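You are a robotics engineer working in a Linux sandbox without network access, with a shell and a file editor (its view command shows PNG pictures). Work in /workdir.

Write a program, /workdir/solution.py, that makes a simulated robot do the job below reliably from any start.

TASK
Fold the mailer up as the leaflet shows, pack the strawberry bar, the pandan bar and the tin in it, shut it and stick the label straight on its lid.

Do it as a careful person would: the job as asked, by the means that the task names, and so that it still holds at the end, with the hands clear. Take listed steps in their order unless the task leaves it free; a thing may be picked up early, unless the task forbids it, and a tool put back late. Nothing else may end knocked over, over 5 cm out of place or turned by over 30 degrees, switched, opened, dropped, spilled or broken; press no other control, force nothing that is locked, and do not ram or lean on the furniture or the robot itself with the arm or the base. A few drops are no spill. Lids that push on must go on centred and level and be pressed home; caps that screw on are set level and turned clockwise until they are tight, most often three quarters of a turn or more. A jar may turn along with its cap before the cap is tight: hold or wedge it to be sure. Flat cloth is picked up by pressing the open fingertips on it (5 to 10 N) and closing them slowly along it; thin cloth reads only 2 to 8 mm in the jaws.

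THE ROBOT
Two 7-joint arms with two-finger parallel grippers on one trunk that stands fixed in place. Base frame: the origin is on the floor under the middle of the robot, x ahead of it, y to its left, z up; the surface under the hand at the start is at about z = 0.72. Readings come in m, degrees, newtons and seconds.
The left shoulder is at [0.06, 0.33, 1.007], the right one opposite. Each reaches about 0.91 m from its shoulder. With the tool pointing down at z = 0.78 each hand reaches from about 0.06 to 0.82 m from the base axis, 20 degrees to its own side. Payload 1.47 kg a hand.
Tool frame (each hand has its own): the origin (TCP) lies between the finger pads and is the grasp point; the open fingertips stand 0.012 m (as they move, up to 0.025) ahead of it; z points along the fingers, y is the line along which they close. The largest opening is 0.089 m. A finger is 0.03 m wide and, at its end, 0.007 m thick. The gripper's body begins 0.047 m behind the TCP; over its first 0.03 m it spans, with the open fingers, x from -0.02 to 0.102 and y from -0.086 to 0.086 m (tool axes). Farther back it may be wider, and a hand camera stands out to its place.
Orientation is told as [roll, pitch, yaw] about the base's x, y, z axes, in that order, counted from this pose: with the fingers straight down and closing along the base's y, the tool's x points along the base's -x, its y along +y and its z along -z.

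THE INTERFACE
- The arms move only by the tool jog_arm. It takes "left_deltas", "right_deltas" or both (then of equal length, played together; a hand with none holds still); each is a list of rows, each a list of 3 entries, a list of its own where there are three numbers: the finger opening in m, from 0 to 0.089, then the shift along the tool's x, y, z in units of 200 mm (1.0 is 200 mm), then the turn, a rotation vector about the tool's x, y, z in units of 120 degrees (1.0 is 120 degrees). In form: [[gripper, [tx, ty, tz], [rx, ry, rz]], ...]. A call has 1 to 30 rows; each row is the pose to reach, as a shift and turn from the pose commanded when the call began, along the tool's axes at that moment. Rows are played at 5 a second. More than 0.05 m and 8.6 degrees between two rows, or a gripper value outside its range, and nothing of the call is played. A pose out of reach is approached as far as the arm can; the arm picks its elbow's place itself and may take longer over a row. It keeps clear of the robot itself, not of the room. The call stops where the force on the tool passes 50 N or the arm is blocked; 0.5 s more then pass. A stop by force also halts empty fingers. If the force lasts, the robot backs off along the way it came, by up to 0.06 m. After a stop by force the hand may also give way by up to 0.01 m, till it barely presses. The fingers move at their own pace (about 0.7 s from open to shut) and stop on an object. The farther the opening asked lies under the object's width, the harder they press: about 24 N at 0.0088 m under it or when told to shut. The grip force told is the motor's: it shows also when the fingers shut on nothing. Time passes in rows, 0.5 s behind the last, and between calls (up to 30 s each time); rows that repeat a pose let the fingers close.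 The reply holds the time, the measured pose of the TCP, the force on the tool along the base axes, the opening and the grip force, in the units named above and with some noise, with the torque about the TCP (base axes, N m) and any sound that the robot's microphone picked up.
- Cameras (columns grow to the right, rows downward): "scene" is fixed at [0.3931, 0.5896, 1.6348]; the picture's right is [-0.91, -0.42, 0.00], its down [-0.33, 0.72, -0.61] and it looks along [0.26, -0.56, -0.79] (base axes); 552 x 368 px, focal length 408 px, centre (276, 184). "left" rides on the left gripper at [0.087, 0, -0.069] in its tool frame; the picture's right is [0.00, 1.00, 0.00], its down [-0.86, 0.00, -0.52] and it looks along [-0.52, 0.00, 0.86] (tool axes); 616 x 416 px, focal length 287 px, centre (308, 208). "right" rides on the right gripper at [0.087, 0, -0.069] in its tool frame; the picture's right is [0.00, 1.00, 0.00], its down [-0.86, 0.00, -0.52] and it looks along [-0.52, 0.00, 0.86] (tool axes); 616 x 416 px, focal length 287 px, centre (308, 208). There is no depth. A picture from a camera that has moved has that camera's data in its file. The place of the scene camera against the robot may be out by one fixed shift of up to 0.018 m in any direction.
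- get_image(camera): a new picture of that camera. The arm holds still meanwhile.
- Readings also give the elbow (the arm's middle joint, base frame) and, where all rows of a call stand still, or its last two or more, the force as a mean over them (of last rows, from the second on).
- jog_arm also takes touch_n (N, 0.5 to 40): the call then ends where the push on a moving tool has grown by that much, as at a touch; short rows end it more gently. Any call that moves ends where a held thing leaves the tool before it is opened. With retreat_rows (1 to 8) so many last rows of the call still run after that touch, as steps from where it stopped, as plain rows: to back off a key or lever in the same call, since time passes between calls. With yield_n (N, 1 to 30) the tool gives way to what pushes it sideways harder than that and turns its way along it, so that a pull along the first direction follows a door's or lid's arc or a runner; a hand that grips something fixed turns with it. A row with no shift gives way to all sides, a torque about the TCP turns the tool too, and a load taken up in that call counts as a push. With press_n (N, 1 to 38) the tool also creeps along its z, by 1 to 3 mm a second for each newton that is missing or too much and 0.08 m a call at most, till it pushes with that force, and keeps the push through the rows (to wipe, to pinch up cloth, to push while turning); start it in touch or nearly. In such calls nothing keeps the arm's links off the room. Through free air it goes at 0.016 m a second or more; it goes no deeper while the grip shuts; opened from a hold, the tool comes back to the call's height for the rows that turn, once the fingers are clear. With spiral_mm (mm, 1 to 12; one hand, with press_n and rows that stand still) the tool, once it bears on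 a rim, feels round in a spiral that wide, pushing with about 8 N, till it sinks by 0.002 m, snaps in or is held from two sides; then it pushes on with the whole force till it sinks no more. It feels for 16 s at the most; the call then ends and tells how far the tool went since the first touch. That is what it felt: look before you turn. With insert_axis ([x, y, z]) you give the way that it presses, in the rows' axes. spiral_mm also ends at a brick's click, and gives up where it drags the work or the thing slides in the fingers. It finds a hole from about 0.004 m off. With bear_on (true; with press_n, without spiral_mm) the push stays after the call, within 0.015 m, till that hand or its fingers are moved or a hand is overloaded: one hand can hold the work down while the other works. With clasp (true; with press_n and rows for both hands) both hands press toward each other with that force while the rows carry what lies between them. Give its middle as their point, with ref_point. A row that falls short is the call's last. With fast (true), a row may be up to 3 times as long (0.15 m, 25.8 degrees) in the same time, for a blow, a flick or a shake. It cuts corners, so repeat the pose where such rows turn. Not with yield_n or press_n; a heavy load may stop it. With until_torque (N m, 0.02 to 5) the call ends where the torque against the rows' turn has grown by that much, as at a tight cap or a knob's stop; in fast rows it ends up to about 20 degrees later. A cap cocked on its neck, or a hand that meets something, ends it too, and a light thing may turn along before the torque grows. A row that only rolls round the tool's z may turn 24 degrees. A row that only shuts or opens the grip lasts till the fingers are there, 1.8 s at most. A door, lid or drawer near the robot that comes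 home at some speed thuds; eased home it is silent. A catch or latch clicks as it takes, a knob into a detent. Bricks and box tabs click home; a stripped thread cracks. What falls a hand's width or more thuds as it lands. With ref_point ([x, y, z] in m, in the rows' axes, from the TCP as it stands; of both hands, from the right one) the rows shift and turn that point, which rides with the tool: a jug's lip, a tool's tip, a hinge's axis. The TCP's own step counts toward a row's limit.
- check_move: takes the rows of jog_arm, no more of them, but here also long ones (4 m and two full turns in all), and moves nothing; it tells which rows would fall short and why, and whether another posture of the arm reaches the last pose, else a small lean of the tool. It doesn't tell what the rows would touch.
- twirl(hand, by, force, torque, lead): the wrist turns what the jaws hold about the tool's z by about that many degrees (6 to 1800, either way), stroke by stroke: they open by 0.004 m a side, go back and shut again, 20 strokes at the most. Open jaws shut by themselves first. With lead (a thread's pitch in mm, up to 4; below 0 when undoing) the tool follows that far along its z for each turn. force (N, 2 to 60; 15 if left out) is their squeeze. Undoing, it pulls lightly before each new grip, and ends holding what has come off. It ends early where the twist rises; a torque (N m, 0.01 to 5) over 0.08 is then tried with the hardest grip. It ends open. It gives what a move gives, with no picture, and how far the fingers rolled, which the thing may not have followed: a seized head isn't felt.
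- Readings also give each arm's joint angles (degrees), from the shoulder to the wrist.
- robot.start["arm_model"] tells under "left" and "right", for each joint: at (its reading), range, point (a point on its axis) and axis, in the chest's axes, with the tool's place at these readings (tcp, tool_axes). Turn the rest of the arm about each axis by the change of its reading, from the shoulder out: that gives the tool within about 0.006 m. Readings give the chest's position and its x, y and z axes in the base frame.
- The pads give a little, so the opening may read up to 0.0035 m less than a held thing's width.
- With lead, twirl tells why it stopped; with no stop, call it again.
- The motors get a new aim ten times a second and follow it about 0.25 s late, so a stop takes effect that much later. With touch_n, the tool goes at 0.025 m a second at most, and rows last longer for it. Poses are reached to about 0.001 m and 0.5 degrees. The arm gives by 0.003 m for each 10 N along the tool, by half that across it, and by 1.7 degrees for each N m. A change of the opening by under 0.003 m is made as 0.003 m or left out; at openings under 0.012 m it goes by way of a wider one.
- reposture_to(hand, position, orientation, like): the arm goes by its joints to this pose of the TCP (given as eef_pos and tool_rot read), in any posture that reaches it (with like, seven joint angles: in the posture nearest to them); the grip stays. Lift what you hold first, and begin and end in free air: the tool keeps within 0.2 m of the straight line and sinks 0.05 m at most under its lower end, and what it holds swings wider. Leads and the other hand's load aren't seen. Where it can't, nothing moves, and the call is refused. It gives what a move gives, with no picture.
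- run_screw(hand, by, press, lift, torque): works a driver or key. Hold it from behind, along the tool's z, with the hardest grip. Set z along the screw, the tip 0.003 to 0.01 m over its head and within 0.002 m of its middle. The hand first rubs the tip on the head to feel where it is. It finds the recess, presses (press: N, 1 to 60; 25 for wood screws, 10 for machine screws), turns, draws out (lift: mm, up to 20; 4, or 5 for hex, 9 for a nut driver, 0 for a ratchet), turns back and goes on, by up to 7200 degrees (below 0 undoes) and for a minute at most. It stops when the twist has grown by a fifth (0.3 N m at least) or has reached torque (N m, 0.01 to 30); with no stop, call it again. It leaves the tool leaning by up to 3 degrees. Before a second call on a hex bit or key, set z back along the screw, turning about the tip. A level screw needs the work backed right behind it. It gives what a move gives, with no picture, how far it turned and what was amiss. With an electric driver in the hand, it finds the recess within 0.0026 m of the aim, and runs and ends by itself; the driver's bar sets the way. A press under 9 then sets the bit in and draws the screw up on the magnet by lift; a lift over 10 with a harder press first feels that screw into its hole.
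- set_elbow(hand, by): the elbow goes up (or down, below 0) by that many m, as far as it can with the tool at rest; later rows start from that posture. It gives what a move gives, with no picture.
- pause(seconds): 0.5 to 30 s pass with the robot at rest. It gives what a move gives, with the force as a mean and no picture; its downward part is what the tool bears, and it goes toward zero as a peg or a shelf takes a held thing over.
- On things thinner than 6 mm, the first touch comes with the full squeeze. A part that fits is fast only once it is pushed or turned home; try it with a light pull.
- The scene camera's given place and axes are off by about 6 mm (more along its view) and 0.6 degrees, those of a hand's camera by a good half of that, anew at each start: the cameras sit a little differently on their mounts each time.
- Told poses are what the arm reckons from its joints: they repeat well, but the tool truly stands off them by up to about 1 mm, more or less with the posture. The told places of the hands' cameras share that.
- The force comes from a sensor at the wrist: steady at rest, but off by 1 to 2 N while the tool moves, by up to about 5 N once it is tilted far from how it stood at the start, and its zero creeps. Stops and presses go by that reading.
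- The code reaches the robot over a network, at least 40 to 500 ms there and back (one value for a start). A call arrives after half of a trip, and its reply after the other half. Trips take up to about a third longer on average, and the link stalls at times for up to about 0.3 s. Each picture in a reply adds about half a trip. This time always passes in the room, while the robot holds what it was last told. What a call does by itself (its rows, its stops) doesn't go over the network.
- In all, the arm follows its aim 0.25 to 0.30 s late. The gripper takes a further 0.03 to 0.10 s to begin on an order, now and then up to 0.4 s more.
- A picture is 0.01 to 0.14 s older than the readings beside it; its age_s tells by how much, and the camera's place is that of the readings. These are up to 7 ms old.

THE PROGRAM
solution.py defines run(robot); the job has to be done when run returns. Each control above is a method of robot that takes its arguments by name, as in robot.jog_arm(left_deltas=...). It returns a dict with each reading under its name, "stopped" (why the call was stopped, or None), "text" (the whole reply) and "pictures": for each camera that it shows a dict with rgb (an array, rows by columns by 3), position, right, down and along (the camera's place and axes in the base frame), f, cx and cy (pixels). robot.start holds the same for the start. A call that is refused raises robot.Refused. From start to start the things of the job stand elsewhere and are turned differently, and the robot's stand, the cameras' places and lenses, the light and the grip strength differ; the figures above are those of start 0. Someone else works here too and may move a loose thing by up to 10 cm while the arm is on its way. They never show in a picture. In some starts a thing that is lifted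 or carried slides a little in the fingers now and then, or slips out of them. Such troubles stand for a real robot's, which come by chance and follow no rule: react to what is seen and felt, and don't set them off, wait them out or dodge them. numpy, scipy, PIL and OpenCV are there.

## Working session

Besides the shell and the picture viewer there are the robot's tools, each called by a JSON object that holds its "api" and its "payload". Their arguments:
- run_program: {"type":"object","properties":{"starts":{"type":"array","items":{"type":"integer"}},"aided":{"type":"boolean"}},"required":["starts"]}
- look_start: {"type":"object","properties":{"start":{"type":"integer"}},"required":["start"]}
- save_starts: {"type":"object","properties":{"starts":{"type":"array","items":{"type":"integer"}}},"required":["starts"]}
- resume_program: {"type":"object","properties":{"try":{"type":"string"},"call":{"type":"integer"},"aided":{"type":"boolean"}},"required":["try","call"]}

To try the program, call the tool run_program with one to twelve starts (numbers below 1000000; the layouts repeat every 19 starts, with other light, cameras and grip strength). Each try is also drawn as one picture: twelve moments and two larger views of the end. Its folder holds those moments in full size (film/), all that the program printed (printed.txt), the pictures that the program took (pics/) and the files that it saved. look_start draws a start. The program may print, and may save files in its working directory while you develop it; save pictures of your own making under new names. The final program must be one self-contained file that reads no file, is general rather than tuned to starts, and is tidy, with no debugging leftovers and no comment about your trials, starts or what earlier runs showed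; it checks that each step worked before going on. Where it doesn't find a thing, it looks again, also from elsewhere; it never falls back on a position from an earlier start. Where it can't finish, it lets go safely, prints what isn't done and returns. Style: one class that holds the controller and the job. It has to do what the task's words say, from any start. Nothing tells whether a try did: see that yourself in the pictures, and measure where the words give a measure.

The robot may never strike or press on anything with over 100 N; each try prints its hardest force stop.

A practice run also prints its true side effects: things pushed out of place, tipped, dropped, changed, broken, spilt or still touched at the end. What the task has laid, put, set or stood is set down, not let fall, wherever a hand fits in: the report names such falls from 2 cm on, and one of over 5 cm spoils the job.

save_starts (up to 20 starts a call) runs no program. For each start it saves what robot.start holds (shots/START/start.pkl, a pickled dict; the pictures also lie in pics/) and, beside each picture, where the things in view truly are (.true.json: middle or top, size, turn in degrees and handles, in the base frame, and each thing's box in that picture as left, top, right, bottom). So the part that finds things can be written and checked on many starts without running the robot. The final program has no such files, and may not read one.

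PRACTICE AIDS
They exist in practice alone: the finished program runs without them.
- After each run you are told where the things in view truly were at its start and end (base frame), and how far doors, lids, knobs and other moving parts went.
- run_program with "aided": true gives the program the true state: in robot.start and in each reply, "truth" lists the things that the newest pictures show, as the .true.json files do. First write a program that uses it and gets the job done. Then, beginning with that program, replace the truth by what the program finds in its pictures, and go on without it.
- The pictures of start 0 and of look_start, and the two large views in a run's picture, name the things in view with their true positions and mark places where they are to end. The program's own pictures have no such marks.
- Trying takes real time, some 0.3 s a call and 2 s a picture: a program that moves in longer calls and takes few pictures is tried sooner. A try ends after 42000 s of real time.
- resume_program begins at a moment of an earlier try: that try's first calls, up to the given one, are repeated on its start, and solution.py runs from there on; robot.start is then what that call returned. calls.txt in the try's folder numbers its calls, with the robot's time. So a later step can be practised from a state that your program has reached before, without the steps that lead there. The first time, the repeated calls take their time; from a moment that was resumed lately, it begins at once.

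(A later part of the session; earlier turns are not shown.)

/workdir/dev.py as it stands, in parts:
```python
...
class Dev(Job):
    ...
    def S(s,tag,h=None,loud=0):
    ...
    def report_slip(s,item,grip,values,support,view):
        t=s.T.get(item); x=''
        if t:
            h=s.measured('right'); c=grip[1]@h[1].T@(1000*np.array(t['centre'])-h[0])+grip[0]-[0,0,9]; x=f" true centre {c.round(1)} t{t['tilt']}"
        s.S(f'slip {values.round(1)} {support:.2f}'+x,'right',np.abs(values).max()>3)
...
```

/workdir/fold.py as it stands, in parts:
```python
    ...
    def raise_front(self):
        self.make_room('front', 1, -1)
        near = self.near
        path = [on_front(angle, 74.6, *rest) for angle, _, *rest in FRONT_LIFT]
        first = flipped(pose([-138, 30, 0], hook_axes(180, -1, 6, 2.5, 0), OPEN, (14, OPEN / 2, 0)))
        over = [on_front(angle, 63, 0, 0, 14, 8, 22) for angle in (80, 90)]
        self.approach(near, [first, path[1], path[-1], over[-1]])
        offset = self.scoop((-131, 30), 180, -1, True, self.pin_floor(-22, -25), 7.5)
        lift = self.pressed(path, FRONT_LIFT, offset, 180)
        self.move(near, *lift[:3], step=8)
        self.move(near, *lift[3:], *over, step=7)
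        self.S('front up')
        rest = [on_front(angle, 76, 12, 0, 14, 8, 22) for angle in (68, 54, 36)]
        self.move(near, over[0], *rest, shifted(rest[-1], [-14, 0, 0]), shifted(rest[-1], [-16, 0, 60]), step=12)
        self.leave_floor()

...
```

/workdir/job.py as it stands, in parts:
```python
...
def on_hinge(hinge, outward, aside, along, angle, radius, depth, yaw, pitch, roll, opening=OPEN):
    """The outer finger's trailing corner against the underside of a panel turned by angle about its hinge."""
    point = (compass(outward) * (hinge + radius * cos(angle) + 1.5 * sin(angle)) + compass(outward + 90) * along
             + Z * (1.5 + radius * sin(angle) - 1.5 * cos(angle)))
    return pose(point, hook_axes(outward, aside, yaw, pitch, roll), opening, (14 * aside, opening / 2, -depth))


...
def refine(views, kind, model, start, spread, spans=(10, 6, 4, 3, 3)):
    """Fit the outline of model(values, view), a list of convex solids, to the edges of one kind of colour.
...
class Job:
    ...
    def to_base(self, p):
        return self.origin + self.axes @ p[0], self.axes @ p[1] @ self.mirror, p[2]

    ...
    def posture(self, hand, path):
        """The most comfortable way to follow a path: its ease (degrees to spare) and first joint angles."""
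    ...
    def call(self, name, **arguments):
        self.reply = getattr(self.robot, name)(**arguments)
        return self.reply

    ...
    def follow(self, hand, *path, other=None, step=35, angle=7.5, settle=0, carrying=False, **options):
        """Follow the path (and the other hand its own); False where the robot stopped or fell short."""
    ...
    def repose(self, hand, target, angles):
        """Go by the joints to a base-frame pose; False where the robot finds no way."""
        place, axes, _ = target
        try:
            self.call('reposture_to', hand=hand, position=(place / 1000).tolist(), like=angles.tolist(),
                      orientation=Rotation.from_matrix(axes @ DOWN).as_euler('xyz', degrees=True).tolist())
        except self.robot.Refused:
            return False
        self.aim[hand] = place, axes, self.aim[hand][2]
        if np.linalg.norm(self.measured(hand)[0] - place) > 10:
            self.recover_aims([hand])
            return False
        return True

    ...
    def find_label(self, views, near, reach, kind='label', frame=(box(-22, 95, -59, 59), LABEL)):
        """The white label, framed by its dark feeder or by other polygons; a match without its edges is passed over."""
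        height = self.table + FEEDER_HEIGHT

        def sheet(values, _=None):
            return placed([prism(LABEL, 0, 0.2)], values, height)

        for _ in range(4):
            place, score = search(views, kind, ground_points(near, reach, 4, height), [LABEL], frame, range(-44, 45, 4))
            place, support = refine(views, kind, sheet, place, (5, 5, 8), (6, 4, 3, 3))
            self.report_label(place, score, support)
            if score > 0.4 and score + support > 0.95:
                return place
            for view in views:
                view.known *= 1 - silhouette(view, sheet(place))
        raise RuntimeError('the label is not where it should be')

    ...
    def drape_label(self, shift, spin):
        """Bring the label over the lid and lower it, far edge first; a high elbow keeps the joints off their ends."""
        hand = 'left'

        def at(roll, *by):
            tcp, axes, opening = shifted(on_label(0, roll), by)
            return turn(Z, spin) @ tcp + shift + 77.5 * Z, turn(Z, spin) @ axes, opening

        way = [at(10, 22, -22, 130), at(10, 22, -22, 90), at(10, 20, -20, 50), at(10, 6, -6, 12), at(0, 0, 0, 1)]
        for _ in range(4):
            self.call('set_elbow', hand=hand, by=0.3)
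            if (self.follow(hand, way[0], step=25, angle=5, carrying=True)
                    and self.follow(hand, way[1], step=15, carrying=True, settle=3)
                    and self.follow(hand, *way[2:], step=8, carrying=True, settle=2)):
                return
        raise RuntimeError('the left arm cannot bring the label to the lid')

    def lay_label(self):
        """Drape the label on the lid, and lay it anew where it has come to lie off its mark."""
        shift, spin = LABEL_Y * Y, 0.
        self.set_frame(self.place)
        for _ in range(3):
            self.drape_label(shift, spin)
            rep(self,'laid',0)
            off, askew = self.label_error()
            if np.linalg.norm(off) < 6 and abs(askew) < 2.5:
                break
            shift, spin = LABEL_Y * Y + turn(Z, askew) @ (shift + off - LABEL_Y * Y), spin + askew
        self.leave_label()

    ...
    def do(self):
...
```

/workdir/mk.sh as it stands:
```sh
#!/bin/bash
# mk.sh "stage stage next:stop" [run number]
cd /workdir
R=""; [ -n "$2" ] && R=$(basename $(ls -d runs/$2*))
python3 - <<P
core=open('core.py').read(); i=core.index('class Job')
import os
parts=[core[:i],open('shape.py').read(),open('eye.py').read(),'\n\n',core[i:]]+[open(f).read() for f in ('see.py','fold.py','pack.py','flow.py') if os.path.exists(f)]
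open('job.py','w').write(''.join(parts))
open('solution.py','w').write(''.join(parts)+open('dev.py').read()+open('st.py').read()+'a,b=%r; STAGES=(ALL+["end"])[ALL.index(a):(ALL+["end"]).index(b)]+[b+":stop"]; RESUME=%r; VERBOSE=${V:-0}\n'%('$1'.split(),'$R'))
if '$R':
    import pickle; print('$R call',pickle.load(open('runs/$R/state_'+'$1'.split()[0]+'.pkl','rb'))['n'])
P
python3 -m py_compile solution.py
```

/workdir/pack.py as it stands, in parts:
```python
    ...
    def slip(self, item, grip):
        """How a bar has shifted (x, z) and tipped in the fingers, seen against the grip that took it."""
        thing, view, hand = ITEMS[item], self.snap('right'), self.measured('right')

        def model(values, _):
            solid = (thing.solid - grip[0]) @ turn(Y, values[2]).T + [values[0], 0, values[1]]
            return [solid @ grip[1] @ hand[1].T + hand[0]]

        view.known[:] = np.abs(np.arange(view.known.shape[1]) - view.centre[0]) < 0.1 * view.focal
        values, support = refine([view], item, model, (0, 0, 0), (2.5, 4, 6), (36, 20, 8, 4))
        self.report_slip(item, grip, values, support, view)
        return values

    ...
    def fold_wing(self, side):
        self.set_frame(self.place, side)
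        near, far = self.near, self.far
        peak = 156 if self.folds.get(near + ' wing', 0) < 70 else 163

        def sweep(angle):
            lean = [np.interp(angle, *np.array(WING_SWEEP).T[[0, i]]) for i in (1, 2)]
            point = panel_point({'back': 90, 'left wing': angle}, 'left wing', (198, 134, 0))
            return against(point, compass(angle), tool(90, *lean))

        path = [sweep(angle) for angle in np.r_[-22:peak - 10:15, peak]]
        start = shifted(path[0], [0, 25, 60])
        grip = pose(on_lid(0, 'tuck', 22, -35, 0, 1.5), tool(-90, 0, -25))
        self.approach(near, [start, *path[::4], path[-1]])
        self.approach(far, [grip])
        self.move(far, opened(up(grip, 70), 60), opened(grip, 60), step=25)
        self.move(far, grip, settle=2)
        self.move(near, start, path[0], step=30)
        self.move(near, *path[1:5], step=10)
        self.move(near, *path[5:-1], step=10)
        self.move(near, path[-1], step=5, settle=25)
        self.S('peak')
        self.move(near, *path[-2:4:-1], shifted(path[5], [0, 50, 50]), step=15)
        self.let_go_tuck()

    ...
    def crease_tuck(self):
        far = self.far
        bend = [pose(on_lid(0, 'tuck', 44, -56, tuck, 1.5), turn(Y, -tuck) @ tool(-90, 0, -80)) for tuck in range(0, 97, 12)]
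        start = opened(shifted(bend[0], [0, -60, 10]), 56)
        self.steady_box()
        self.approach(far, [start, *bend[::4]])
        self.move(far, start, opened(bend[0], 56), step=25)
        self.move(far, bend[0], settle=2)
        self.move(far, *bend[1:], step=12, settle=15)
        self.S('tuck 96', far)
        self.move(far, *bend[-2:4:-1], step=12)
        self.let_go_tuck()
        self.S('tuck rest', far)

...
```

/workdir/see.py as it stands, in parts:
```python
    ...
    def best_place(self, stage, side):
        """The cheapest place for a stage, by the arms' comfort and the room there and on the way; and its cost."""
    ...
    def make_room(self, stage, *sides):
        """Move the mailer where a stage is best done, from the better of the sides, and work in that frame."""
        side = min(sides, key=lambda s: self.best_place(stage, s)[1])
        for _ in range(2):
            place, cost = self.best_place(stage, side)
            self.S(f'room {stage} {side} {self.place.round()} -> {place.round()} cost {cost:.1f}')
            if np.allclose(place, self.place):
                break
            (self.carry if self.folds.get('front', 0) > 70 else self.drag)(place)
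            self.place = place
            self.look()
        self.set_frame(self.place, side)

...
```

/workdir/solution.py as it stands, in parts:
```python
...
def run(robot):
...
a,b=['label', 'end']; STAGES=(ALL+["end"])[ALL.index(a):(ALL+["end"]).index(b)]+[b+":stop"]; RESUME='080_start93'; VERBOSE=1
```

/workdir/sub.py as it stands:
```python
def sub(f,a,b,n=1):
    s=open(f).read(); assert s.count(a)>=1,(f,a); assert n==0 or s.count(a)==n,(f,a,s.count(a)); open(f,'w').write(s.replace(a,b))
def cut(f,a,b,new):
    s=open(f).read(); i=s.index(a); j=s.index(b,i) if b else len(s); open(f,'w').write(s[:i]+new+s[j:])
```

{"api": "resume_program", "payload": {"try": "080_start93", "call": 590, "aided": true}}

```text
start 93: the program ran to its end; ended at 1240 s after 34 calls; force stops 0; side effects: none; picture: runs/084_start93/film.png
truly, at the start (base frame, m): mailer middle [0.467, 0.007, 0.721], turned -112.0 degrees; strawberry bar middle [0.608, -0.31, 0.735], turned -74.0 degrees; mailer inside top [0.471, 0.006, 0.723], turned -112.0 degrees; pandan bar middle [0.678, -0.287, 0.735], turned -71.0 degrees; tin middle [0.675, -0.402, 0.738], turned -72.0 degrees; label middle [0.639, 0.349, 0.795], turned -93.0 degrees; mailer left front ear middle [0.424, 0.149, 0.721], turned to -0.0 degrees (shut 90.0, open 0.0); mailer left outer wall middle [0.516, 0.129, 0.721], turned to -0.0 degrees (shut 90.0, open 0.0); mailer left wall top middle [0.532, 0.167, 0.721], turned to 0.0 degrees (shut 90.0, open 0.0); mailer front wall middle [0.38, 0.042, 0.721], turned to 0.0 degrees (shut 90.0, open 0.0); mailer right inner wall middle [0.387, -0.189, 0.721], turned to 0.0 degrees (shut 90.0, open 0.0); mailer left inner wall middle [0.547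, 0.204, 0.721], turned to 0.0 degrees (shut 90.0, open 0.0); mailer right wall top middle [0.403, -0.152, 0.721], turned to 0.0 degrees (shut 90.0, open 0.0); mailer left back ear middle [0.596, 0.079, 0.721], turned to 0.0 degrees (shut 90.0, open 0.0); mailer right back ear middle [0.51, -0.134, 0.721], turned to 0.0 degrees (shut 90.0, open 0.0); mailer right outer wall middle [0.418, -0.114, 0.721], turned to -0.0 degrees (shut 90.0, open 0.0)
truly, at the end (base frame, m): label middle [0.45, -0.029, 0.796], turned -97.0 degrees; barcode reader clear key middle [0.416, 0.588, 0.763], slid to -0.0 (shut 0.0, open 0.002); barcode reader power key middle [0.43, 0.612, 0.763], slid to -0.0 (shut 0.0, open 0.002); barcode reader middle [0.44, 0.59, 0.742], turned -30.0 degrees; mailer right wall top middle [0.439, -0.106, 0.796], turned to 91.8 degrees (shut 90.0, open 0.0); mailer right outer wall middle [0.439, -0.109, 0.759], turned to 89.6 degrees (shut 90.0, open 0.0); mailer right lid wing middle [0.442, -0.098, 0.766], turned to 90.4 degrees (shut 90.0, open 0.0); mailer left wall top middle [0.462, 0.073, 0.797], turned to 87.7 degrees (shut 90.0, open 0.0); mailer right inner wall middle [0.44, -0.102, 0.759], turned to 87.6 degrees (shut 90.0, open 0.0); label feeder middle [0.676, 0.347, 0.757], turned -93.0 degrees; sample board middle [0.649, -0.339, 0.723], turned -72.0 degrees; mailer left outer wall middle [0.462, 0.077, 0.759], turned to 89.6 degrees (shut 90.0, open 0.0)
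truly, parts that move: mailer left front ear turns from 90 (shut) to 0 (open) degrees: -0 at the start, -0 to 89.5 on the way, 89.5 at the end; mailer left outer wall turns from 90 (shut) to 0 (open) degrees: -0 at the start, -0 to 89.6 on the way, 89.6 at the end; mailer left wall top turns from 90 (shut) to 0 (open) degrees: 0 at the start, 0 to 87.7 on the way, 87.7 at the end; mailer front wall turns from 90 (shut) to 0 (open) degrees: 0 at the start, 0 to 89.4 on the way, 89.4 at the end; mailer right inner wall turns from 90 (shut) to 0 (open) degrees: 0 at the start, 0 to 87.6 on the way, 87.6 at the end; mailer left inner wall turns from 90 (shut) to 0 (open) degrees: 0 at the start, 0 to 91.8 on the way, 91.8 at the end; mailer right wall top turns from 90 (shut) to 0 (open) degrees: 0 at the start, 0 to 91.8 on the way, 91.8 at the end; mailer left back ear turns from 90 (shut) to 0 (open) degrees: 0 at the start, 0 to 0 on the way, 0 at the end
label [639.4 349.6  -3.5] 0.75 0.91 err [ 0.4  0.6 -0.5]
lab pinch g 0.4 lab [134 387  85] -85 t0: F -1.3 -0.5 1.7 g 0/23 | 
lab up g 0.4 lab [ 95 389 186] 89 t54: F -0.4 -0.0 -0.2 g 0/23 | 
[175.5, -34.4, -98.2, 129.1, 81.2, -66.8, 24.8]
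0 True [27.2, 10.4, 42.0, 129.5, 94.6, -42.7, 26.0] 1207.1
lab reposed g 0.4 lab [ 13 -30 189] 84 t54: F -0.3 -0.7 0.1 g 0/24 | 
lab laid g 0.4 lab [  2 -13  88] -90 t5: F -0.5 -0.4 -0.1 g 0/23 | 
label [451.7 -28.4  -8.6] 0.63 0.82 err [-0.3  0.6 -0.6]
lab free g 30.0 lab [  0 -13  76] -89 t2: F -0.6 0.2 0.0 g 30/0 |
```

```bash
cd /workdir && python3 - <<'E'
from sub import *
cut('pack.py',"        for _ in range(4):\n            self.call('set_elbow'","        raise RuntimeError('the left arm cannot bring",'''        for _ in range(3):
            self.follow(hand, way[0], step=30, angle=5, carrying=True)
            self.repose(hand, self.to_base(way[0]), self.posture(hand, way)[1])
            if (self.follow(hand, *way[:2], step=15, carrying=True, settle=3)
                    and self.follow(hand, *way[2:], step=8, carrying=True, settle=2)):
                return
''')
sub('pack.py',"Bring the label over the lid and lower it, far edge first; a high elbow keeps the joints off their ends.","Bring the label over the lid, take an easy posture there and lower it, far edge first.")
sub('core.py',"""        place, axes, _ = target
        try:
""","""        place, axes, _ = target
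        if angles is None:
            return False
        try:
""")
E
cat > fin.py <<'E'
# builds the final, self-contained file from job.py
import re,subprocess,sys
subprocess.run(['./mk.sh','survey end'],check=True)
s=open('job.py').read()
s=''.join(l for l in s.splitlines(True) if not re.match(r'\s*(self\.(S|pic|report\w*)|rep)\(',l))
head='''"""Fold a mailer from its flat blank, pack two wafer bars and a tin in it, shut it and label it.

Lengths are in mm and angles in degrees. A place is (x, y, yaw) on the table; a pose is (TCP, tool axes, opening).
The hand cameras measure the mailer by fitting a hinged model of it, and every step is checked before the next.
"""
'''
open(sys.argv[1] if len(sys.argv)>1 else 'solution.py','w').write(head+s.rstrip()+'\n\n\ndef run(robot):\n    Job(robot).do()\n')
E
python3 fin.py final.py && wc final.py && awk 'length>125{print FILENAME": "FNR": "length}' final.py; python3 -m pyflakes final.py 2>&1 | head; python3 - <<'E'
import ast,collections
src=open('/workdir/final.py').read(); T=ast.parse(src)
for f in ast.walk(T):
    if isinstance(f,ast.FunctionDef):
        st={n.id for n in ast.walk(f) if isinstance(n,ast.Name) and isinstance(n.ctx,ast.Store)}|{a.arg for a in f.args.args}; ld={n.id for n in ast.walk(f) if isinstance(n,ast.Name) and isinstance(n.ctx,ast.Load)}
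        if st-ld-{'_','self'}: print(f.name,st-ld-{'_','self'})
import re
for n in re.findall(r'def (\w+)',src)+re.findall(r'\b([A-Z][A-Z_]{2,})\b',src):
    if len(re.findall(r'\b'+n+r'\b',src))<2: print('unused',n)
E
```

```text
 1658 10316 82691 final.py
final.py: 254: 133
final.py: 395: 134
final.py: 400: 131
final.py: 404: 128
final.py: 797: 132
final.py: 917: 126
final.py: 955: 135
final.py: 1142: 126
final.py: 1463: 131
final.py: 1510: 136
python3.13: No module named pyflakes
make_room {'cost'}
fold_side {'far'}
slip {'support'}
tuck_in {'near'}
unused __init__
unused run
unused RETR_EXTERNAL
unused CHAIN_APPROX_SIMPLE
unused INTER_LINEAR
unused BORDER_CONSTANT
```

```bash
cd /workdir && python3 - <<'E'
from sub import *
sub('see.py',"""            place, cost = self.best_place(stage, side)
            self.S(f'room {stage} {side} {self.place.round()} -> {place.round()} cost {cost:.1f}')""","""            place = self.best_place(stage, side)[0]
            self.S(f'room {stage} {side} {self.place.round()} -> {place.round()} cost {self.best_place(stage, side)[1]:.1f}')""")
sub('fold.py',"""        near, far = self.near, self.far
        path = [on_hinge(93""","""        near = self.near
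        path = [on_hinge(93""")
sub('pack.py',"""        values, support = refine([view], item, model, (0, 0, 0), (2.5, 4, 6), (36, 20, 8, 4))
        self.report_slip(item, grip, values, support, view)
""","""        values, _ = refine([view], item, model, (0, 0, 0), (2.5, 4, 6), (36, 20, 8, 4))
        self.report_slip(item, grip, values, _, view)
""")
sub('pack.py',"""        near, far = self.near, self.far
        bend = [self.astride""","""        far = self.far
        bend = [self.astride""")
E
python3 fin.py final.py; awk 'length>124{print FNR": "$0}' final.py; ./mk.sh "survey end"
```

```text
254:     finger = np.vstack([prism(box(-16, 16, gap, gap + 7), reach, reach), prism(box(-19, 19, gap, gap + 28), reach - 56, reach - 38)])
368:             found += [(first + a, first + b, (i + 0.5) / count, along[1] / length, -along[0] / length) for i in range(count)]
395:             usable = (sample(view.known, across).min(1) > 0.5) & (sample(silhouette(view, solids), across[:, steps == 2])[:, 0] < 0.3)
400:             peak = np.maximum(fall - 0.4 * fall[np.arange(len(best)), best, None], 0) * (np.abs(middle - middle[best, None]) < 2.1)
404:             slopes = [((pixels(model(values + step, view)) - here) * normal).sum(1) / 0.1 for step in 0.1 * np.eye(len(values))]
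797:                                centre=np.array([picture['cx'], picture['cy']]), known=np.ones(picture['rgb'].shape[:2], np.float32),
912:         for polygon, height, rooms in [(feeder, 80, tall), (board, 35, low)] + [(p, 35, [PICKING_ROOM]) for p in self.loose]:
917:                 cost += np.maximum(4 - clearance(self.place + part * (places - self.place), side, polygon, card), 0) ** 2 / 25
955:         self.move('left', shifted(end['left'], sunk['left']), other=[shifted(end['right'], sunk['right'])], step=12, angle=3, settle=1)
1142:         over = [rolled(roll, 62, pitch, 18, 1) for roll, pitch in ((5, 20), (20, 24), (35, 28), (52, 28), (65, 24), (78, 20))]
1429:         bend = [pose(on_lid(0, 'tuck', 44, -56, tuck, 1.5), turn(Y, -tuck) @ tool(-90, 0, -80)) for tuck in range(0, 97, 12)]
1463:             return pose(on_lid(lid, 'lid', 74, -10), tool(-90, np.interp(lid, (60, 90), (-27, -8))), opening, (0, -opening / 2, 0))
1510:         self.move(hand, shifted(at(0, roll=25), [-10, 5, 40]), shifted(at(0, roll=10), [-30, 0, 130]), step=15, carrying=True, settle=3)
```

{"api": "run_program", "payload": {"starts": [304,305,306,307,312,318], "aided": true}}

```text
start 304: the program ran to its end; ended at 1466 s after 660 calls; force stops 0; side effects: none; picture: runs/085_start304/film.png
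truly, at the start (base frame, m): mailer middle [0.498, 0.005, 0.721], turned -72.0 degrees; strawberry bar middle [0.67, -0.221, 0.735], turned -121.0 degrees; mailer inside top [0.501, 0.007, 0.723], turned -72.0 degrees; pandan bar middle [0.735, -0.257, 0.735], turned -118.0 degrees; tin middle [0.65, -0.333, 0.738], turned -119.0 degrees; label middle [0.713, 0.31, 0.795], turned -79.0 degrees; mailer left wall top middle [0.445, 0.169, 0.721], turned to 0.0 degrees (shut 90.0, open 0.0); mailer left inner wall middle [0.433, 0.207, 0.721], turned to 0.0 degrees (shut 90.0, open 0.0); mailer left outer wall middle [0.457, 0.13, 0.721], turned to -0.0 degrees (shut 90.0, open 0.0); mailer left front ear middle [0.374, 0.087, 0.721], turned to -0.0 degrees (shut 90.0, open 0.0); mailer left back ear middle [0.55, 0.143, 0.721], turned to 0.0 degrees (shut 90.0, open 0.0); mailer front wall middle [0.408, -0.023, 0.721], turned to -0.0 degrees (shut 90.0, open 0.0); mailer back wall middle [0.587, 0.034, 0.721], turned to -0.0 degrees (shut 90.0, open 0.0); mailer left lid wing middle [0.641, 0.167, 0.721], turned to 0.0 degrees (shut 90.0, open 0.0); mailer lid middle [0.675, 0.063, 0.721], turned to 0.0 degrees (shut 90.0, open 0.0); mailer right front ear middle [0.445, -0.133, 0.721], turned to -0.0 degrees (shut 90.0, open 0.0)
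truly, at the end (base frame, m): label middle [0.472, -0.044, 0.796], turned -98.0 degrees; barcode reader middle [0.49, 0.59, 0.742], turned -30.0 degrees; mailer right wall top middle [0.459, -0.114, 0.796], turned to 90.8 degrees (shut 90.0, open 0.0); mailer right outer wall middle [0.459, -0.118, 0.759], turned to 89.6 degrees (shut 90.0, open 0.0); mailer left wall top middle [0.486, 0.064, 0.796], turned to 93.4 degrees (shut 90.0, open 0.0)
truly, parts that move: mailer left wall top turns from 90 (shut) to 0 (open) degrees: 0 at the start, -0.4 to 97.8 on the way, 93.4 at the end; mailer left inner wall turns from 90 (shut) to 0 (open) degrees: 0 at the start, -0.1 to 109.2 on the way, 86 at the end; mailer left outer wall turns from 90 (shut) to 0 (open) degrees: -0 at the start, -0 to 90.3 on the way, 89.7 at the end; mailer left front ear turns from 90 (shut) to 0 (open) degrees: -0 at the start, -65 to 156.2 on the way, 89.5 at the end; mailer left back ear turns from 90 (shut) to 0 (open) degrees: 0 at the start, -73 to 154.5 on the way, 89.5 at the end; mailer front wall turns from 90 (shut) to 0 (open) degrees: -0 at the start, -0 to 158.8 on the way, 89.4 at the end; mailer back wall turns from 90 (shut) to 0 (open) degrees: -0 at the start, -0 to 161 on the way, 90.9 at the end; mailer left lid wing turns from 90 (shut) to 0 (open) degrees: 0 at the start, -0.9 to 154.5 on the way, 91 at the end
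slip [0.7 0.4 3.1] 1.00 true centre [-0.  -0.7 -0.8] t2: F -0.9 -0.5 0.5 g 42/18 | 
str [ 5 51 12] 0 t0; pan [  5 -52  12] 0 t0; tin [-10   0  15] -88 t0
  !602 refused left it found no way there; nothing moved
lab dabbed g 29.7 lab [  2 -19  76] -90 t2: F 0.6 -0.3 0.3 g 30/0 |

start 305: the program ran to its end; ended at 1473 s after 735 calls; force stops 0; side effects: none; picture: runs/085_start305/film.png
truly, at the start (base frame, m): mailer middle [0.372, -0.025, 0.721], turned -97.0 degrees; strawberry bar middle [0.545, -0.291, 0.735], turned -102.0 degrees; mailer inside top [0.376, -0.025, 0.723], turned -97.0 degrees; pandan bar middle [0.618, -0.303, 0.735], turned -99.0 degrees; tin middle [0.561, -0.403, 0.738], turned -100.0 degrees; label middle [0.544, 0.245, 0.795], turned -93.0 degrees; sample board middle [0.568, -0.335, 0.723], turned -100.0 degrees; mailer right inner wall middle [0.346, -0.235, 0.721], turned to 0.0 degrees (shut 90.0, open 0.0); mailer left outer wall middle [0.388, 0.105, 0.721], turned to -0.0 degrees (shut 90.0, open 0.0); mailer right wall top middle [0.351, -0.195, 0.721], turned to 0.0 degrees (shut 90.0, open 0.0); mailer left wall top middle [0.394, 0.146, 0.721], turned to 0.0 degrees (shut 90.0, open 0.0); mailer left back ear middle [0.478, 0.078, 0.721], turned to 0.0 degrees (shut 90.0, open 0.0); mailer left front ear middle [0.295, 0.101, 0.721], turned to -0.0 degrees (shut 90.0, open 0.0); mailer right back ear middle [0.45, -0.151, 0.721], turned to 0.0 degrees (shut 90.0, open 0.0); near empty carton flap middle [0.779, -0.234, 1.004], turned to 212.0 degrees (shut 0.0, open 190.0); mailer right lid wing middle [0.543, -0.157, 0.721], turned to 0.0 degrees (shut 90.0, open 0.0)
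truly, at the end (base frame, m): label middle [0.447, -0.039, 0.796], turned -98.0 degrees; barcode reader middle [0.34, 0.49, 0.742], turned -30.0 degrees; sample board middle [0.568, -0.335, 0.723], turned -100.0 degrees; mailer right wall top middle [0.434, -0.111, 0.797], turned to 90.0 degrees (shut 90.0, open 0.0); label feeder middle [0.581, 0.243, 0.757], turned -93.0 degrees; mailer right outer wall middle [0.434, -0.114, 0.759], turned to 89.6 degrees (shut 90.0, open 0.0); mailer right lid wing middle [0.438, -0.103, 0.766], turned to 90.9 degrees (shut 90.0, open 0.0); orange wafer pack middle [0.352, 0.688, 0.752], turned 3.0 degrees; strawberry wafer pack middle [0.52, 0.635, 0.731], turned -86.0 degrees; mailer left wall top middle [0.46, 0.068, 0.796], turned to 93.6 degrees (shut 90.0, open 0.0); yellow t-shirt middle [0.671, 0.503, 0.752], its own corners (two of the hem, then the upper outer ends) [[0.675, 0.424, 0.721], [0.667, 0.496, 0.721], [0.769, 0.552, 0.721], [0.594, 0.448, 0.721]], the middle of its top edge [0.694, 0.587, 0.725], 21% lying open; chocolate wafer pack middle [0.35, 0.69, 0.731], turned -2.0 degrees; near empty carton flap middle [0.779, -0.234, 1.004], turned to 212.0 degrees (shut 0.0, open 190.0); mailer left outer wall middle [0.46, 0.071, 0.759], turned to 89.7 degrees (shut 90.0, open 0.0)
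truly, parts that move: mailer right inner wall turns from 90 (shut) to 0 (open) degrees: 0 at the start, 0 to 109.2 on the way, 89.4 at the end; mailer left outer wall turns from 90 (shut) to 0 (open) degrees: -0 at the start, -0 to 90.3 on the way, 89.7 at the end; mailer right wall top turns from 90 (shut) to 0 (open) degrees: 0 at the start, -0.4 to 91.3 on the way, 90 at the end; mailer left wall top turns from 90 (shut) to 0 (open) degrees: 0 at the start, 0 to 97.6 on the way, 93.6 at the end; mailer left back ear turns from 90 (shut) to 0 (open) degrees: 0 at the start, -72.6 to 153.4 on the way, 89.5 at the end; mailer left front ear turns from 90 (shut) to 0 (open) degrees: -0 at the start, -72.4 to 156.4 on the way, 89.5 at the end; mailer right back ear turns from 90 (shut) to 0 (open) degrees: 0 at the start, -72.6 to 152 on the way, 89.5 at the end; near empty carton flap turns from 0 (shut) to 190 (open) degrees: 212 at the start, 212 to 212 on the way, 212 at the end
  !520 heard: thud / stopped (right hand): the held thing left the tool; the commanded pose is now the measured one
Trying again: the tin is not in the hand.
str [ 5 53 12] -1 t0; pan [  6 -51  12] 0 t0; tin [-10  -1  15] -14 t0
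lab dabbed g 30.5 lab [  2 -17  76] -90 t2: F 0.5 -0.3 0.4 g 30/0 |

start 306: the program ran to its end; ended at 1333 s after 701 calls; force stops 0; side effects: none; picture: runs/085_start306/film.png
truly, at the start (base frame, m): mailer middle [0.453, 0.088, 0.721], turned -94.0 degrees; strawberry bar middle [0.649, -0.159, 0.735], turned -86.0 degrees; mailer inside top [0.457, 0.088, 0.723], turned -94.0 degrees; pandan bar middle [0.722, -0.151, 0.735], turned -83.0 degrees; tin middle [0.696, -0.263, 0.738], turned -84.0 degrees; label middle [0.652, 0.405, 0.795], turned -113.0 degrees; mailer right inner wall middle [0.439, -0.123, 0.721], turned to 0.0 degrees (shut 90.0, open 0.0); sample board middle [0.683, -0.196, 0.723], turned -84.0 degrees; mailer right wall top middle [0.442, -0.083, 0.721], turned to 0.0 degrees (shut 90.0, open 0.0); mailer left outer wall middle [0.461, 0.219, 0.721], turned to -0.0 degrees (shut 90.0, open 0.0); mailer right back ear middle [0.538, -0.033, 0.721], turned to 0.0 degrees (shut 90.0, open 0.0); mailer left wall top middle [0.464, 0.26, 0.721], turned to 0.0 degrees (shut 90.0, open 0.0); mailer left inner wall middle [0.467, 0.3, 0.721], turned to 0.0 degrees (shut 90.0, open 0.0); mailer right outer wall middle [0.444, -0.043, 0.721], turned to -0.0 degrees (shut 90.0, open 0.0); mailer left back ear middle [0.553, 0.197, 0.721], turned to 0.0 degrees (shut 90.0, open 0.0); mailer right lid wing middle [0.631, -0.034, 0.721], turned to 0.0 degrees (shut 90.0, open 0.0)
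truly, at the end (base frame, m): label middle [0.453, -0.043, 0.796], turned -97.0 degrees; mailer right wall top middle [0.439, -0.114, 0.796], turned to 92.0 degrees (shut 90.0, open 0.0); barcode reader middle [0.44, 0.64, 0.742], turned -30.0 degrees; mailer right outer wall middle [0.438, -0.118, 0.759], turned to 89.6 degrees (shut 90.0, open 0.0); mailer right lid wing middle [0.442, -0.106, 0.766], turned to 90.3 degrees (shut 90.0, open 0.0); mailer right inner wall middle [0.439, -0.11, 0.759], turned to 87.4 degrees (shut 90.0, open 0.0); label feeder middle [0.686, 0.39, 0.757], turned -113.0 degrees; mailer left wall top middle [0.464, 0.064, 0.796], turned to 90.5 degrees (shut 90.0, open 0.0); mailer left outer wall middle [0.464, 0.068, 0.759], turned to 89.6 degrees (shut 90.0, open 0.0)
truly, parts that move: mailer right inner wall turns from 90 (shut) to 0 (open) degrees: 0 at the start, 0 to 107.7 on the way, 87.4 at the end; mailer right wall top turns from 90 (shut) to 0 (open) degrees: 0 at the start, -0.3 to 98 on the way, 92 at the end; mailer left outer wall turns from 90 (shut) to 0 (open) degrees: -0 at the start, -0 to 90.3 on the way, 89.6 at the end; mailer right back ear turns from 90 (shut) to 0 (open) degrees: 0 at the start, -73.4 to 154.8 on the way, 89.5 at the end; mailer left wall top turns from 90 (shut) to 0 (open) degrees: 0 at the start, 0 to 91.7 on the way, 90.5 at the end; mailer left inner wall turns from 90 (shut) to 0 (open) degrees: 0 at the start, 0 to 109.9 on the way, 88.9 at the end; mailer right outer wall turns from 90 (shut) to 0 (open) degrees: -0 at the start, -0 to 90.3 on the way, 89.6 at the end; mailer left back ear turns from 90 (shut) to 0 (open) degrees: 0 at the start, -73.4 to 151.7 on the way, 89.5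 at the end
look@97 s0.79 err [-0.2  0.4 -0.3] back=33(34)
look@122 s0.77 err [-0.3  0.1 -0.4] back=94(96) lid=4(1) tuck=-1(0) Lbe=-34(-37) Rbe=-40(-37)
  !500 heard: thud / stopped in row 5 (right hand): the held thing left the tool; the commanded pose is now the measured one
Trying again: the tin is not in the hand.
str [ 5 53 12] 0 t0; pan [  5 -52  12] 0 t0; tin [-11  -2  15] 18 t0
  !643 refused left it found no way there; nothing moved
lab dabbed g 29.9 lab [  4 -18  76] -89 t2: F 0.0 -0.2 0.5 g 30/0 |

start 307: the program ran to its end; ended at 1372 s after 652 calls; force stops 0; side effects: none; picture: runs/085_start307/film.png
truly, at the start (base frame, m): mailer middle [0.424, 0.041, 0.721], turned -94.0 degrees; strawberry bar middle [0.528, -0.361, 0.735], turned -4.0 degrees; mailer inside top [0.428, 0.041, 0.723], turned -94.0 degrees; pandan bar middle [0.531, -0.287, 0.735], turned -1.0 degrees; tin middle [0.637, -0.331, 0.738], turned -2.0 degrees; label middle [0.532, 0.311, 0.795], turned -101.0 degrees; mailer right inner wall middle [0.41, -0.171, 0.721], turned to 0.0 degrees (shut 90.0, open 0.0); sample board middle [0.569, -0.333, 0.723], turned -2.0 degrees; mailer right wall top middle [0.412, -0.131, 0.721], turned to 0.0 degrees (shut 90.0, open 0.0); mailer right outer wall middle [0.415, -0.09, 0.721], turned to -0.0 degrees (shut 90.0, open 0.0); mailer right back ear middle [0.509, -0.08, 0.721], turned to 0.0 degrees (shut 90.0, open 0.0); mailer left outer wall middle [0.433, 0.172, 0.721], turned to -0.0 degrees (shut 90.0, open 0.0); mailer left wall top middle [0.436, 0.212, 0.721], turned to 0.0 degrees (shut 90.0, open 0.0); mailer left back ear middle [0.524, 0.15, 0.721], turned to 0.0 degrees (shut 90.0, open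 0.0); near empty carton flap middle [0.779, -0.135, 1.004], turned to 212.0 degrees (shut 0.0, open 190.0); mailer left front ear middle [0.34, 0.162, 0.721], turned to -0.0 degrees (shut 90.0, open 0.0)
truly, at the end (base frame, m): label middle [0.453, -0.017, 0.796], turned -98.0 degrees; barcode reader middle [0.34, 0.59, 0.742], turned -30.0 degrees; label feeder middle [0.568, 0.303, 0.757], turned -101.0 degrees; sample board middle [0.569, -0.333, 0.723], turned -2.0 degrees; mailer right wall top middle [0.441, -0.091, 0.796], turned to 90.8 degrees (shut 90.0, open 0.0); mailer left wall top middle [0.465, 0.088, 0.796], turned to 91.2 degrees (shut 90.0, open 0.0); mailer right outer wall middle [0.44, -0.094, 0.759], turned to 89.6 degrees (shut 90.0, open 0.0); mailer right lid wing middle [0.444, -0.083, 0.766], turned to 90.7 degrees (shut 90.0, open 0.0); strawberry wafer multipack middle [0.801, -0.456, 0.977], turned 87.0 degrees; mailer right inner wall middle [0.441, -0.087, 0.759], turned to 88.6 degrees (shut 90.0, open 0.0); mailer left outer wall middle [0.466, 0.091, 0.759], turned to 89.6 degrees (shut 90.0, open 0.0); mailer left lid wing middle [0.466, 0.08, 0.766], turned to 89.8 degrees (shut 90.0, open 0.0)
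truly, parts that move: mailer right inner wall turns from 90 (shut) to 0 (open) degrees: 0 at the start, 0 to 109.3 on the way, 88.6 at the end; mailer right wall top turns from 90 (shut) to 0 (open) degrees: 0 at the start, -0.3 to 92.1 on the way, 90.8 at the end; mailer right outer wall turns from 90 (shut) to 0 (open) degrees: -0 at the start, -0 to 90.3 on the way, 89.6 at the end; mailer right back ear turns from 90 (shut) to 0 (open) degrees: 0 at the start, -71.3 to 153.1 on the way, 89.5 at the end; mailer left outer wall turns from 90 (shut) to 0 (open) degrees: -0 at the start, -0 to 90.3 on the way, 89.6 at the end; mailer left wall top turns from 90 (shut) to 0 (open) degrees: 0 at the start, -0.3 to 98.1 on the way, 91.2 at the end; mailer left back ear turns from 90 (shut) to 0 (open) degrees: 0 at the start, -71.3 to 153 on the way, 89.5 at the end; near empty carton flap turns from 0 (shut) to 190 (open) degrees: 212 at the start, 212 to 212 on the way, 212 at the end
str [ 5 53 12] -1 t0; pan [  5 -50  12] 0 t0; tin [-9  1 15] -85 t0
lab dabbed g 30.4 lab [  2 -16  76] -90 t2: F -0.4 0.7 -0.6 g 30/0 |

start 312: the program ran to its end; ended at 1594 s after 777 calls; force stops 0; side effects: none; picture: runs/085_start312/film.png
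truly, at the start (base frame, m): mailer middle [0.415, 0.062, 0.721], turned -90.0 degrees; strawberry bar middle [0.591, -0.286, 0.735], turned 170.0 degrees; mailer inside top [0.419, 0.062, 0.723], turned -90.0 degrees; pandan bar middle [0.58, -0.359, 0.735], turned 173.0 degrees; tin middle [0.479, -0.305, 0.738], turned 172.0 degrees; label middle [0.549, 0.342, 0.795], turned -88.0 degrees; mailer back wall middle [0.509, 0.061, 0.721], turned to -0.0 degrees (shut 90.0, open 0.0); mailer left back ear middle [0.508, 0.177, 0.721], turned to 0.0 degrees (shut 90.0, open 0.0); mailer left outer wall middle [0.415, 0.193, 0.721], turned to -0.0 degrees (shut 90.0, open 0.0); mailer lid middle [0.601, 0.061, 0.721], turned to -0.0 degrees (shut 90.0, open 0.0); mailer left lid wing middle [0.601, 0.171, 0.721], turned to 0.0 degrees (shut 90.0, open 0.0); mailer left wall top middle [0.416, 0.234, 0.721], turned to 0.0 degrees (shut 90.0, open 0.0); mailer right back ear middle [0.507, -0.054, 0.721], turned to 0.0 degrees (shut 90.0, open 0.0); mailer left inner wall middle [0.416, 0.274, 0.721], turned to 0.0 degrees (shut 90.0, open 0.0); mailer front wall middle [0.321, 0.062, 0.721], turned to 0.0 degrees (shut 90.0, open 0.0); mailer left front ear middle [0.323, 0.178, 0.721], turned to -0.0 degrees (shut 90.0, open 0.0)
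truly, at the end (base frame, m): label middle [0.451, -0.043, 0.796], turned -98.0 degrees; barcode reader clear key middle [0.316, 0.588, 0.763], slid to -0.0 (shut 0.0, open 0.002); barcode reader power key middle [0.33, 0.612, 0.763], slid to -0.0 (shut 0.0, open 0.002); barcode reader middle [0.34, 0.59, 0.742], turned -30.0 degrees; label feeder middle [0.586, 0.343, 0.757], turned -88.0 degrees; sample board middle [0.547, -0.31, 0.723], turned 172.0 degrees; mailer right wall top middle [0.438, -0.114, 0.796], turned to 92.7 degrees (shut 90.0, open 0.0); mailer right outer wall middle [0.437, -0.117, 0.759], turned to 89.7 degrees (shut 90.0, open 0.0); mailer right lid wing middle [0.441, -0.106, 0.766], turned to 90.6 degrees (shut 90.0, open 0.0); mailer left wall top middle [0.464, 0.064, 0.796], turned to 91.8 degrees (shut 90.0, open 0.0); strawberry wafer multipack middle [0.801, -0.456, 0.977], turned 87.0 degrees; mailer left outer wall middle [0.464, 0.068, 0.759], turned to 89.6 degrees (shut 90.0, open 0.0)
truly, parts that move: mailer back wall turns from 90 (shut) to 0 (open) degrees: -0 at the start, -0 to 161.3 on the way, 90.9 at the end; mailer left back ear turns from 90 (shut) to 0 (open) degrees: 0 at the start, -74.1 to 153.8 on the way, 89.5 at the end; mailer left outer wall turns from 90 (shut) to 0 (open) degrees: -0 at the start, -0 to 90.3 on the way, 89.6 at the end; mailer lid turns from 90 (shut) to 0 (open) degrees: -0 at the start, -1.1 to 91.5 on the way, 91.5 at the end; mailer left lid wing turns from 90 (shut) to 0 (open) degrees: 0 at the start, -0.3 to 153.8 on the way, 90.5 at the end; mailer left wall top turns from 90 (shut) to 0 (open) degrees: 0 at the start, -0.2 to 97.9 on the way, 91.8 at the end; mailer right back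 ear turns from 90 (shut) to 0 (open) degrees: 0 at the start, -74.1 to 153.7 on the way, 89.5 at the end; mailer left inner wall turns from 90 (shut) to 0 (open) degrees: 0 at the start, 0 to 109.3 on the way, 87.6 at the end
look@193 s0.93 err [ 0.6  0.2 -0.3] front=-1(0)
look@234 s0.94 err [ 0.9 -0.1  0.2] front=-1(0)
str [ 2 53 12] 0 t0; pan [  5 -52  12] 0 t0; tin [-10  -1  15] 2 t0
lab dabbed g 29.6 lab [  3 -18  76] -90 t2: F 0.5 0.1 1.0 g 30/0 |

start 318: the program ran to its end; ended at 1444 s after 707 calls; force stops 0; side effects: none; picture: runs/085_start318/film.png
truly, at the start (base frame, m): mailer middle [0.524, 0.162, 0.721], turned -120.0 degrees; strawberry bar middle [0.676, -0.134, 0.735], turned -85.0 degrees; mailer inside top [0.527, 0.16, 0.723], turned -120.0 degrees; pandan bar middle [0.749, -0.125, 0.735], turned -82.0 degrees; tin middle [0.724, -0.237, 0.738], turned -83.0 degrees; label middle [0.733, 0.386, 0.795], turned -89.0 degrees; mailer front wall middle [0.443, 0.209, 0.721], turned to 0.0 degrees (shut 90.0, open 0.0); mailer right inner wall middle [0.418, -0.022, 0.721], turned to 0.0 degrees (shut 90.0, open 0.0); mailer right front ear middle [0.386, 0.109, 0.721], turned to -0.0 degrees (shut 90.0, open 0.0); mailer left front ear middle [0.501, 0.308, 0.721], turned to -0.0 degrees (shut 90.0, open 0.0); mailer right wall top middle [0.438, 0.013, 0.721], turned to 0.0 degrees (shut 90.0, open 0.0); mailer right outer wall middle [0.458, 0.048, 0.721], turned to -0.0 degrees (shut 90.0, open 0.0); mailer left outer wall middle [0.589, 0.275, 0.721], turned to -0.0 degrees (shut 90.0, open 0.0); mailer right back ear middle [0.546, 0.016, 0.721], turned to 0.0 degrees (shut 90.0, open 0.0); mailer right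 lid wing middle [0.629, -0.026, 0.721], turned to 0.0 degrees (shut 90.0, open 0.0); mailer back wall middle [0.605, 0.115, 0.721], turned to -0.0 degrees (shut 90.0, open 0.0)
truly, at the end (base frame, m): label middle [0.474, -0.045, 0.796], turned -99.0 degrees; mailer right wall top middle [0.463, -0.114, 0.796], turned to 92.3 degrees (shut 90.0, open 0.0); mailer right outer wall middle [0.462, -0.117, 0.759], turned to 89.6 degrees (shut 90.0, open 0.0); mailer right lid wing middle [0.466, -0.106, 0.766], turned to 90.2 degrees (shut 90.0, open 0.0); mailer left wall top middle [0.488, 0.065, 0.797], turned to 85.6 degrees (shut 90.0, open 0.0); barcode reader middle [0.49, 0.69, 0.742], turned -30.0 degrees
truly, parts that move: mailer front wall turns from 90 (shut) to 0 (open) degrees: 0 at the start, -0.1 to 158.6 on the way, 89.4 at the end; mailer right inner wall turns from 90 (shut) to 0 (open) degrees: 0 at the start, 0 to 107.5 on the way, 87.2 at the end; mailer right front ear turns from 90 (shut) to 0 (open) degrees: -0 at the start, -64.4 to 158.9 on the way, 89.5 at the end; mailer left front ear turns from 90 (shut) to 0 (open) degrees: -0 at the start, -64.4 to 153 on the way, 89.5 at the end; mailer right wall top turns from 90 (shut) to 0 (open) degrees: 0 at the start, -0.4 to 97.9 on the way, 92.3 at the end; mailer right outer wall turns from 90 (shut) to 0 (open) degrees: -0 at the start, -0.1 to 90.3 on the way, 89.6 at the end; mailer left outer wall turns from 90 (shut) to 0 (open) degrees: -0 at the start, -0 to 90.3 on the way, 89.7 at the end; mailer right back ear turns from 90 (shut) to 0 (open) degrees: 0 at the start, -70.1 to 154.1 on the way, 89.5 at the end
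str [ 2 53 12] 0 t0; pan [  6 -51  12] 0 t0; tin [-8  1 15] 3 t0
  !645 left hand out of reach, approached as far as the arm can: row 11 (row 11: joint 5 at its end (1 is at the shoulder); short 
  !645 refused left it found no way there; nothing moved
  !646 left hand out of reach, approached as far as the arm can: row 1 (row 1: the arm can't take that pose from this posture; sho
  !648 refused left it found no way there; nothing moved
lab dabbed g 30.2 lab [  2 -20  76] 89 t2: F -0.1 -0.2 1.4 g 30/0 |
```

```bash
cd /workdir && ls && wc -l core.py shape.py eye.py see.py fold.py pack.py flow.py && cat fin.py && cat mk.sh
```

```text
__pycache__
core.py
dev.py
dry.py
dry2.py
e1.py
e2.py
e3.py
e4.py
eye.py
fin.py
final.py
fitk.py
flow.py
fold.py
geo.py
job.py
kin.py
lay.pkl
lay.py
lg.py
lib0.py
lib1.py
lib2.py
lk.py
m2.py
mk.sh
model.py
old
pack.py
pics
pn.py
runs
see.py
shape.py
shots
solution.py
st.py
start0
sub.py
sv.py
t1.py
t10.py
t11.py
t12.py
t13.py
t14.py
t15.py
t16.py
t17.py
t18.py
t19.py
t2.py
t20.py
t21.py
t22.py
t23.py
t24.py
t25.py
t26.py
t27.py
t28.py
t29.py
t3.py
t30.py
t31.py
t32.py
t33.py
t34.py
t35.py
t36.py
t37.py
t38.py
t39.py
t4.py
t40.py
t41.py
t42.py
t43.py
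t44.py
t45.py
t46.py
t47.py
t5.py
t6.py
t7.py
t8.py
t9.py
tools_geo.py
tools_list.py
up.py
v
vis.py
vl.py
  374 core.py
  204 shape.py
  200 eye.py
  198 see.py
  213 fold.py
  414 pack.py
   85 flow.py
 1688 total
# builds the final, self-contained file from job.py
import re,subprocess,sys
subprocess.run(['./mk.sh','survey end'],check=True)
s=open('job.py').read()
s=''.join(l for l in s.splitlines(True) if not re.match(r'\s*(self\.(S|pic|report\w*)|rep)\(',l))
head='''"""Fold a mailer from its flat blank, pack two wafer bars and a tin in it, shut it and label it.

Lengths are in mm and angles in degrees. A place is (x, y, yaw) on the table; a pose is (TCP, tool axes, opening).
The hand cameras measure the mailer by fitting a hinged model of it, and every step is checked before the next.
"""
'''
open(sys.argv[1] if len(sys.argv)>1 else 'solution.py','w').write(head+s.rstrip()+'\n\n\ndef run(robot):\n    Job(robot).do()\n')
#!/bin/bash
# mk.sh "stage stage next:stop" [run number]
cd /workdir
R=""; [ -n "$2" ] && R=$(basename $(ls -d runs/$2*))
python3 - <<P
core=open('core.py').read(); i=core.index('class Job')
import os
parts=[core[:i],open('shape.py').read(),open('eye.py').read(),'\n\n',core[i:]]+[open(f).read() for f in ('see.py','fold.py','pack.py','flow.py') if os.path.exists(f)]
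open('job.py','w').write(''.join(parts))
open('solution.py','w').write(''.join(parts)+open('dev.py').read()+open('st.py').read()+'a,b=%r; STAGES=(ALL+["end"])[ALL.index(a):(ALL+["end"]).index(b)]+[b+":stop"]; RESUME=%r; VERBOSE=${V:-0}\n'%('$1'.split(),'$R'))
if '$R':
    import pickle; print('$R call',pickle.load(open('runs/$R/state_'+'$1'.split()[0]+'.pkl','rb'))['n'])
P
python3 -m py_compile solution.py
```

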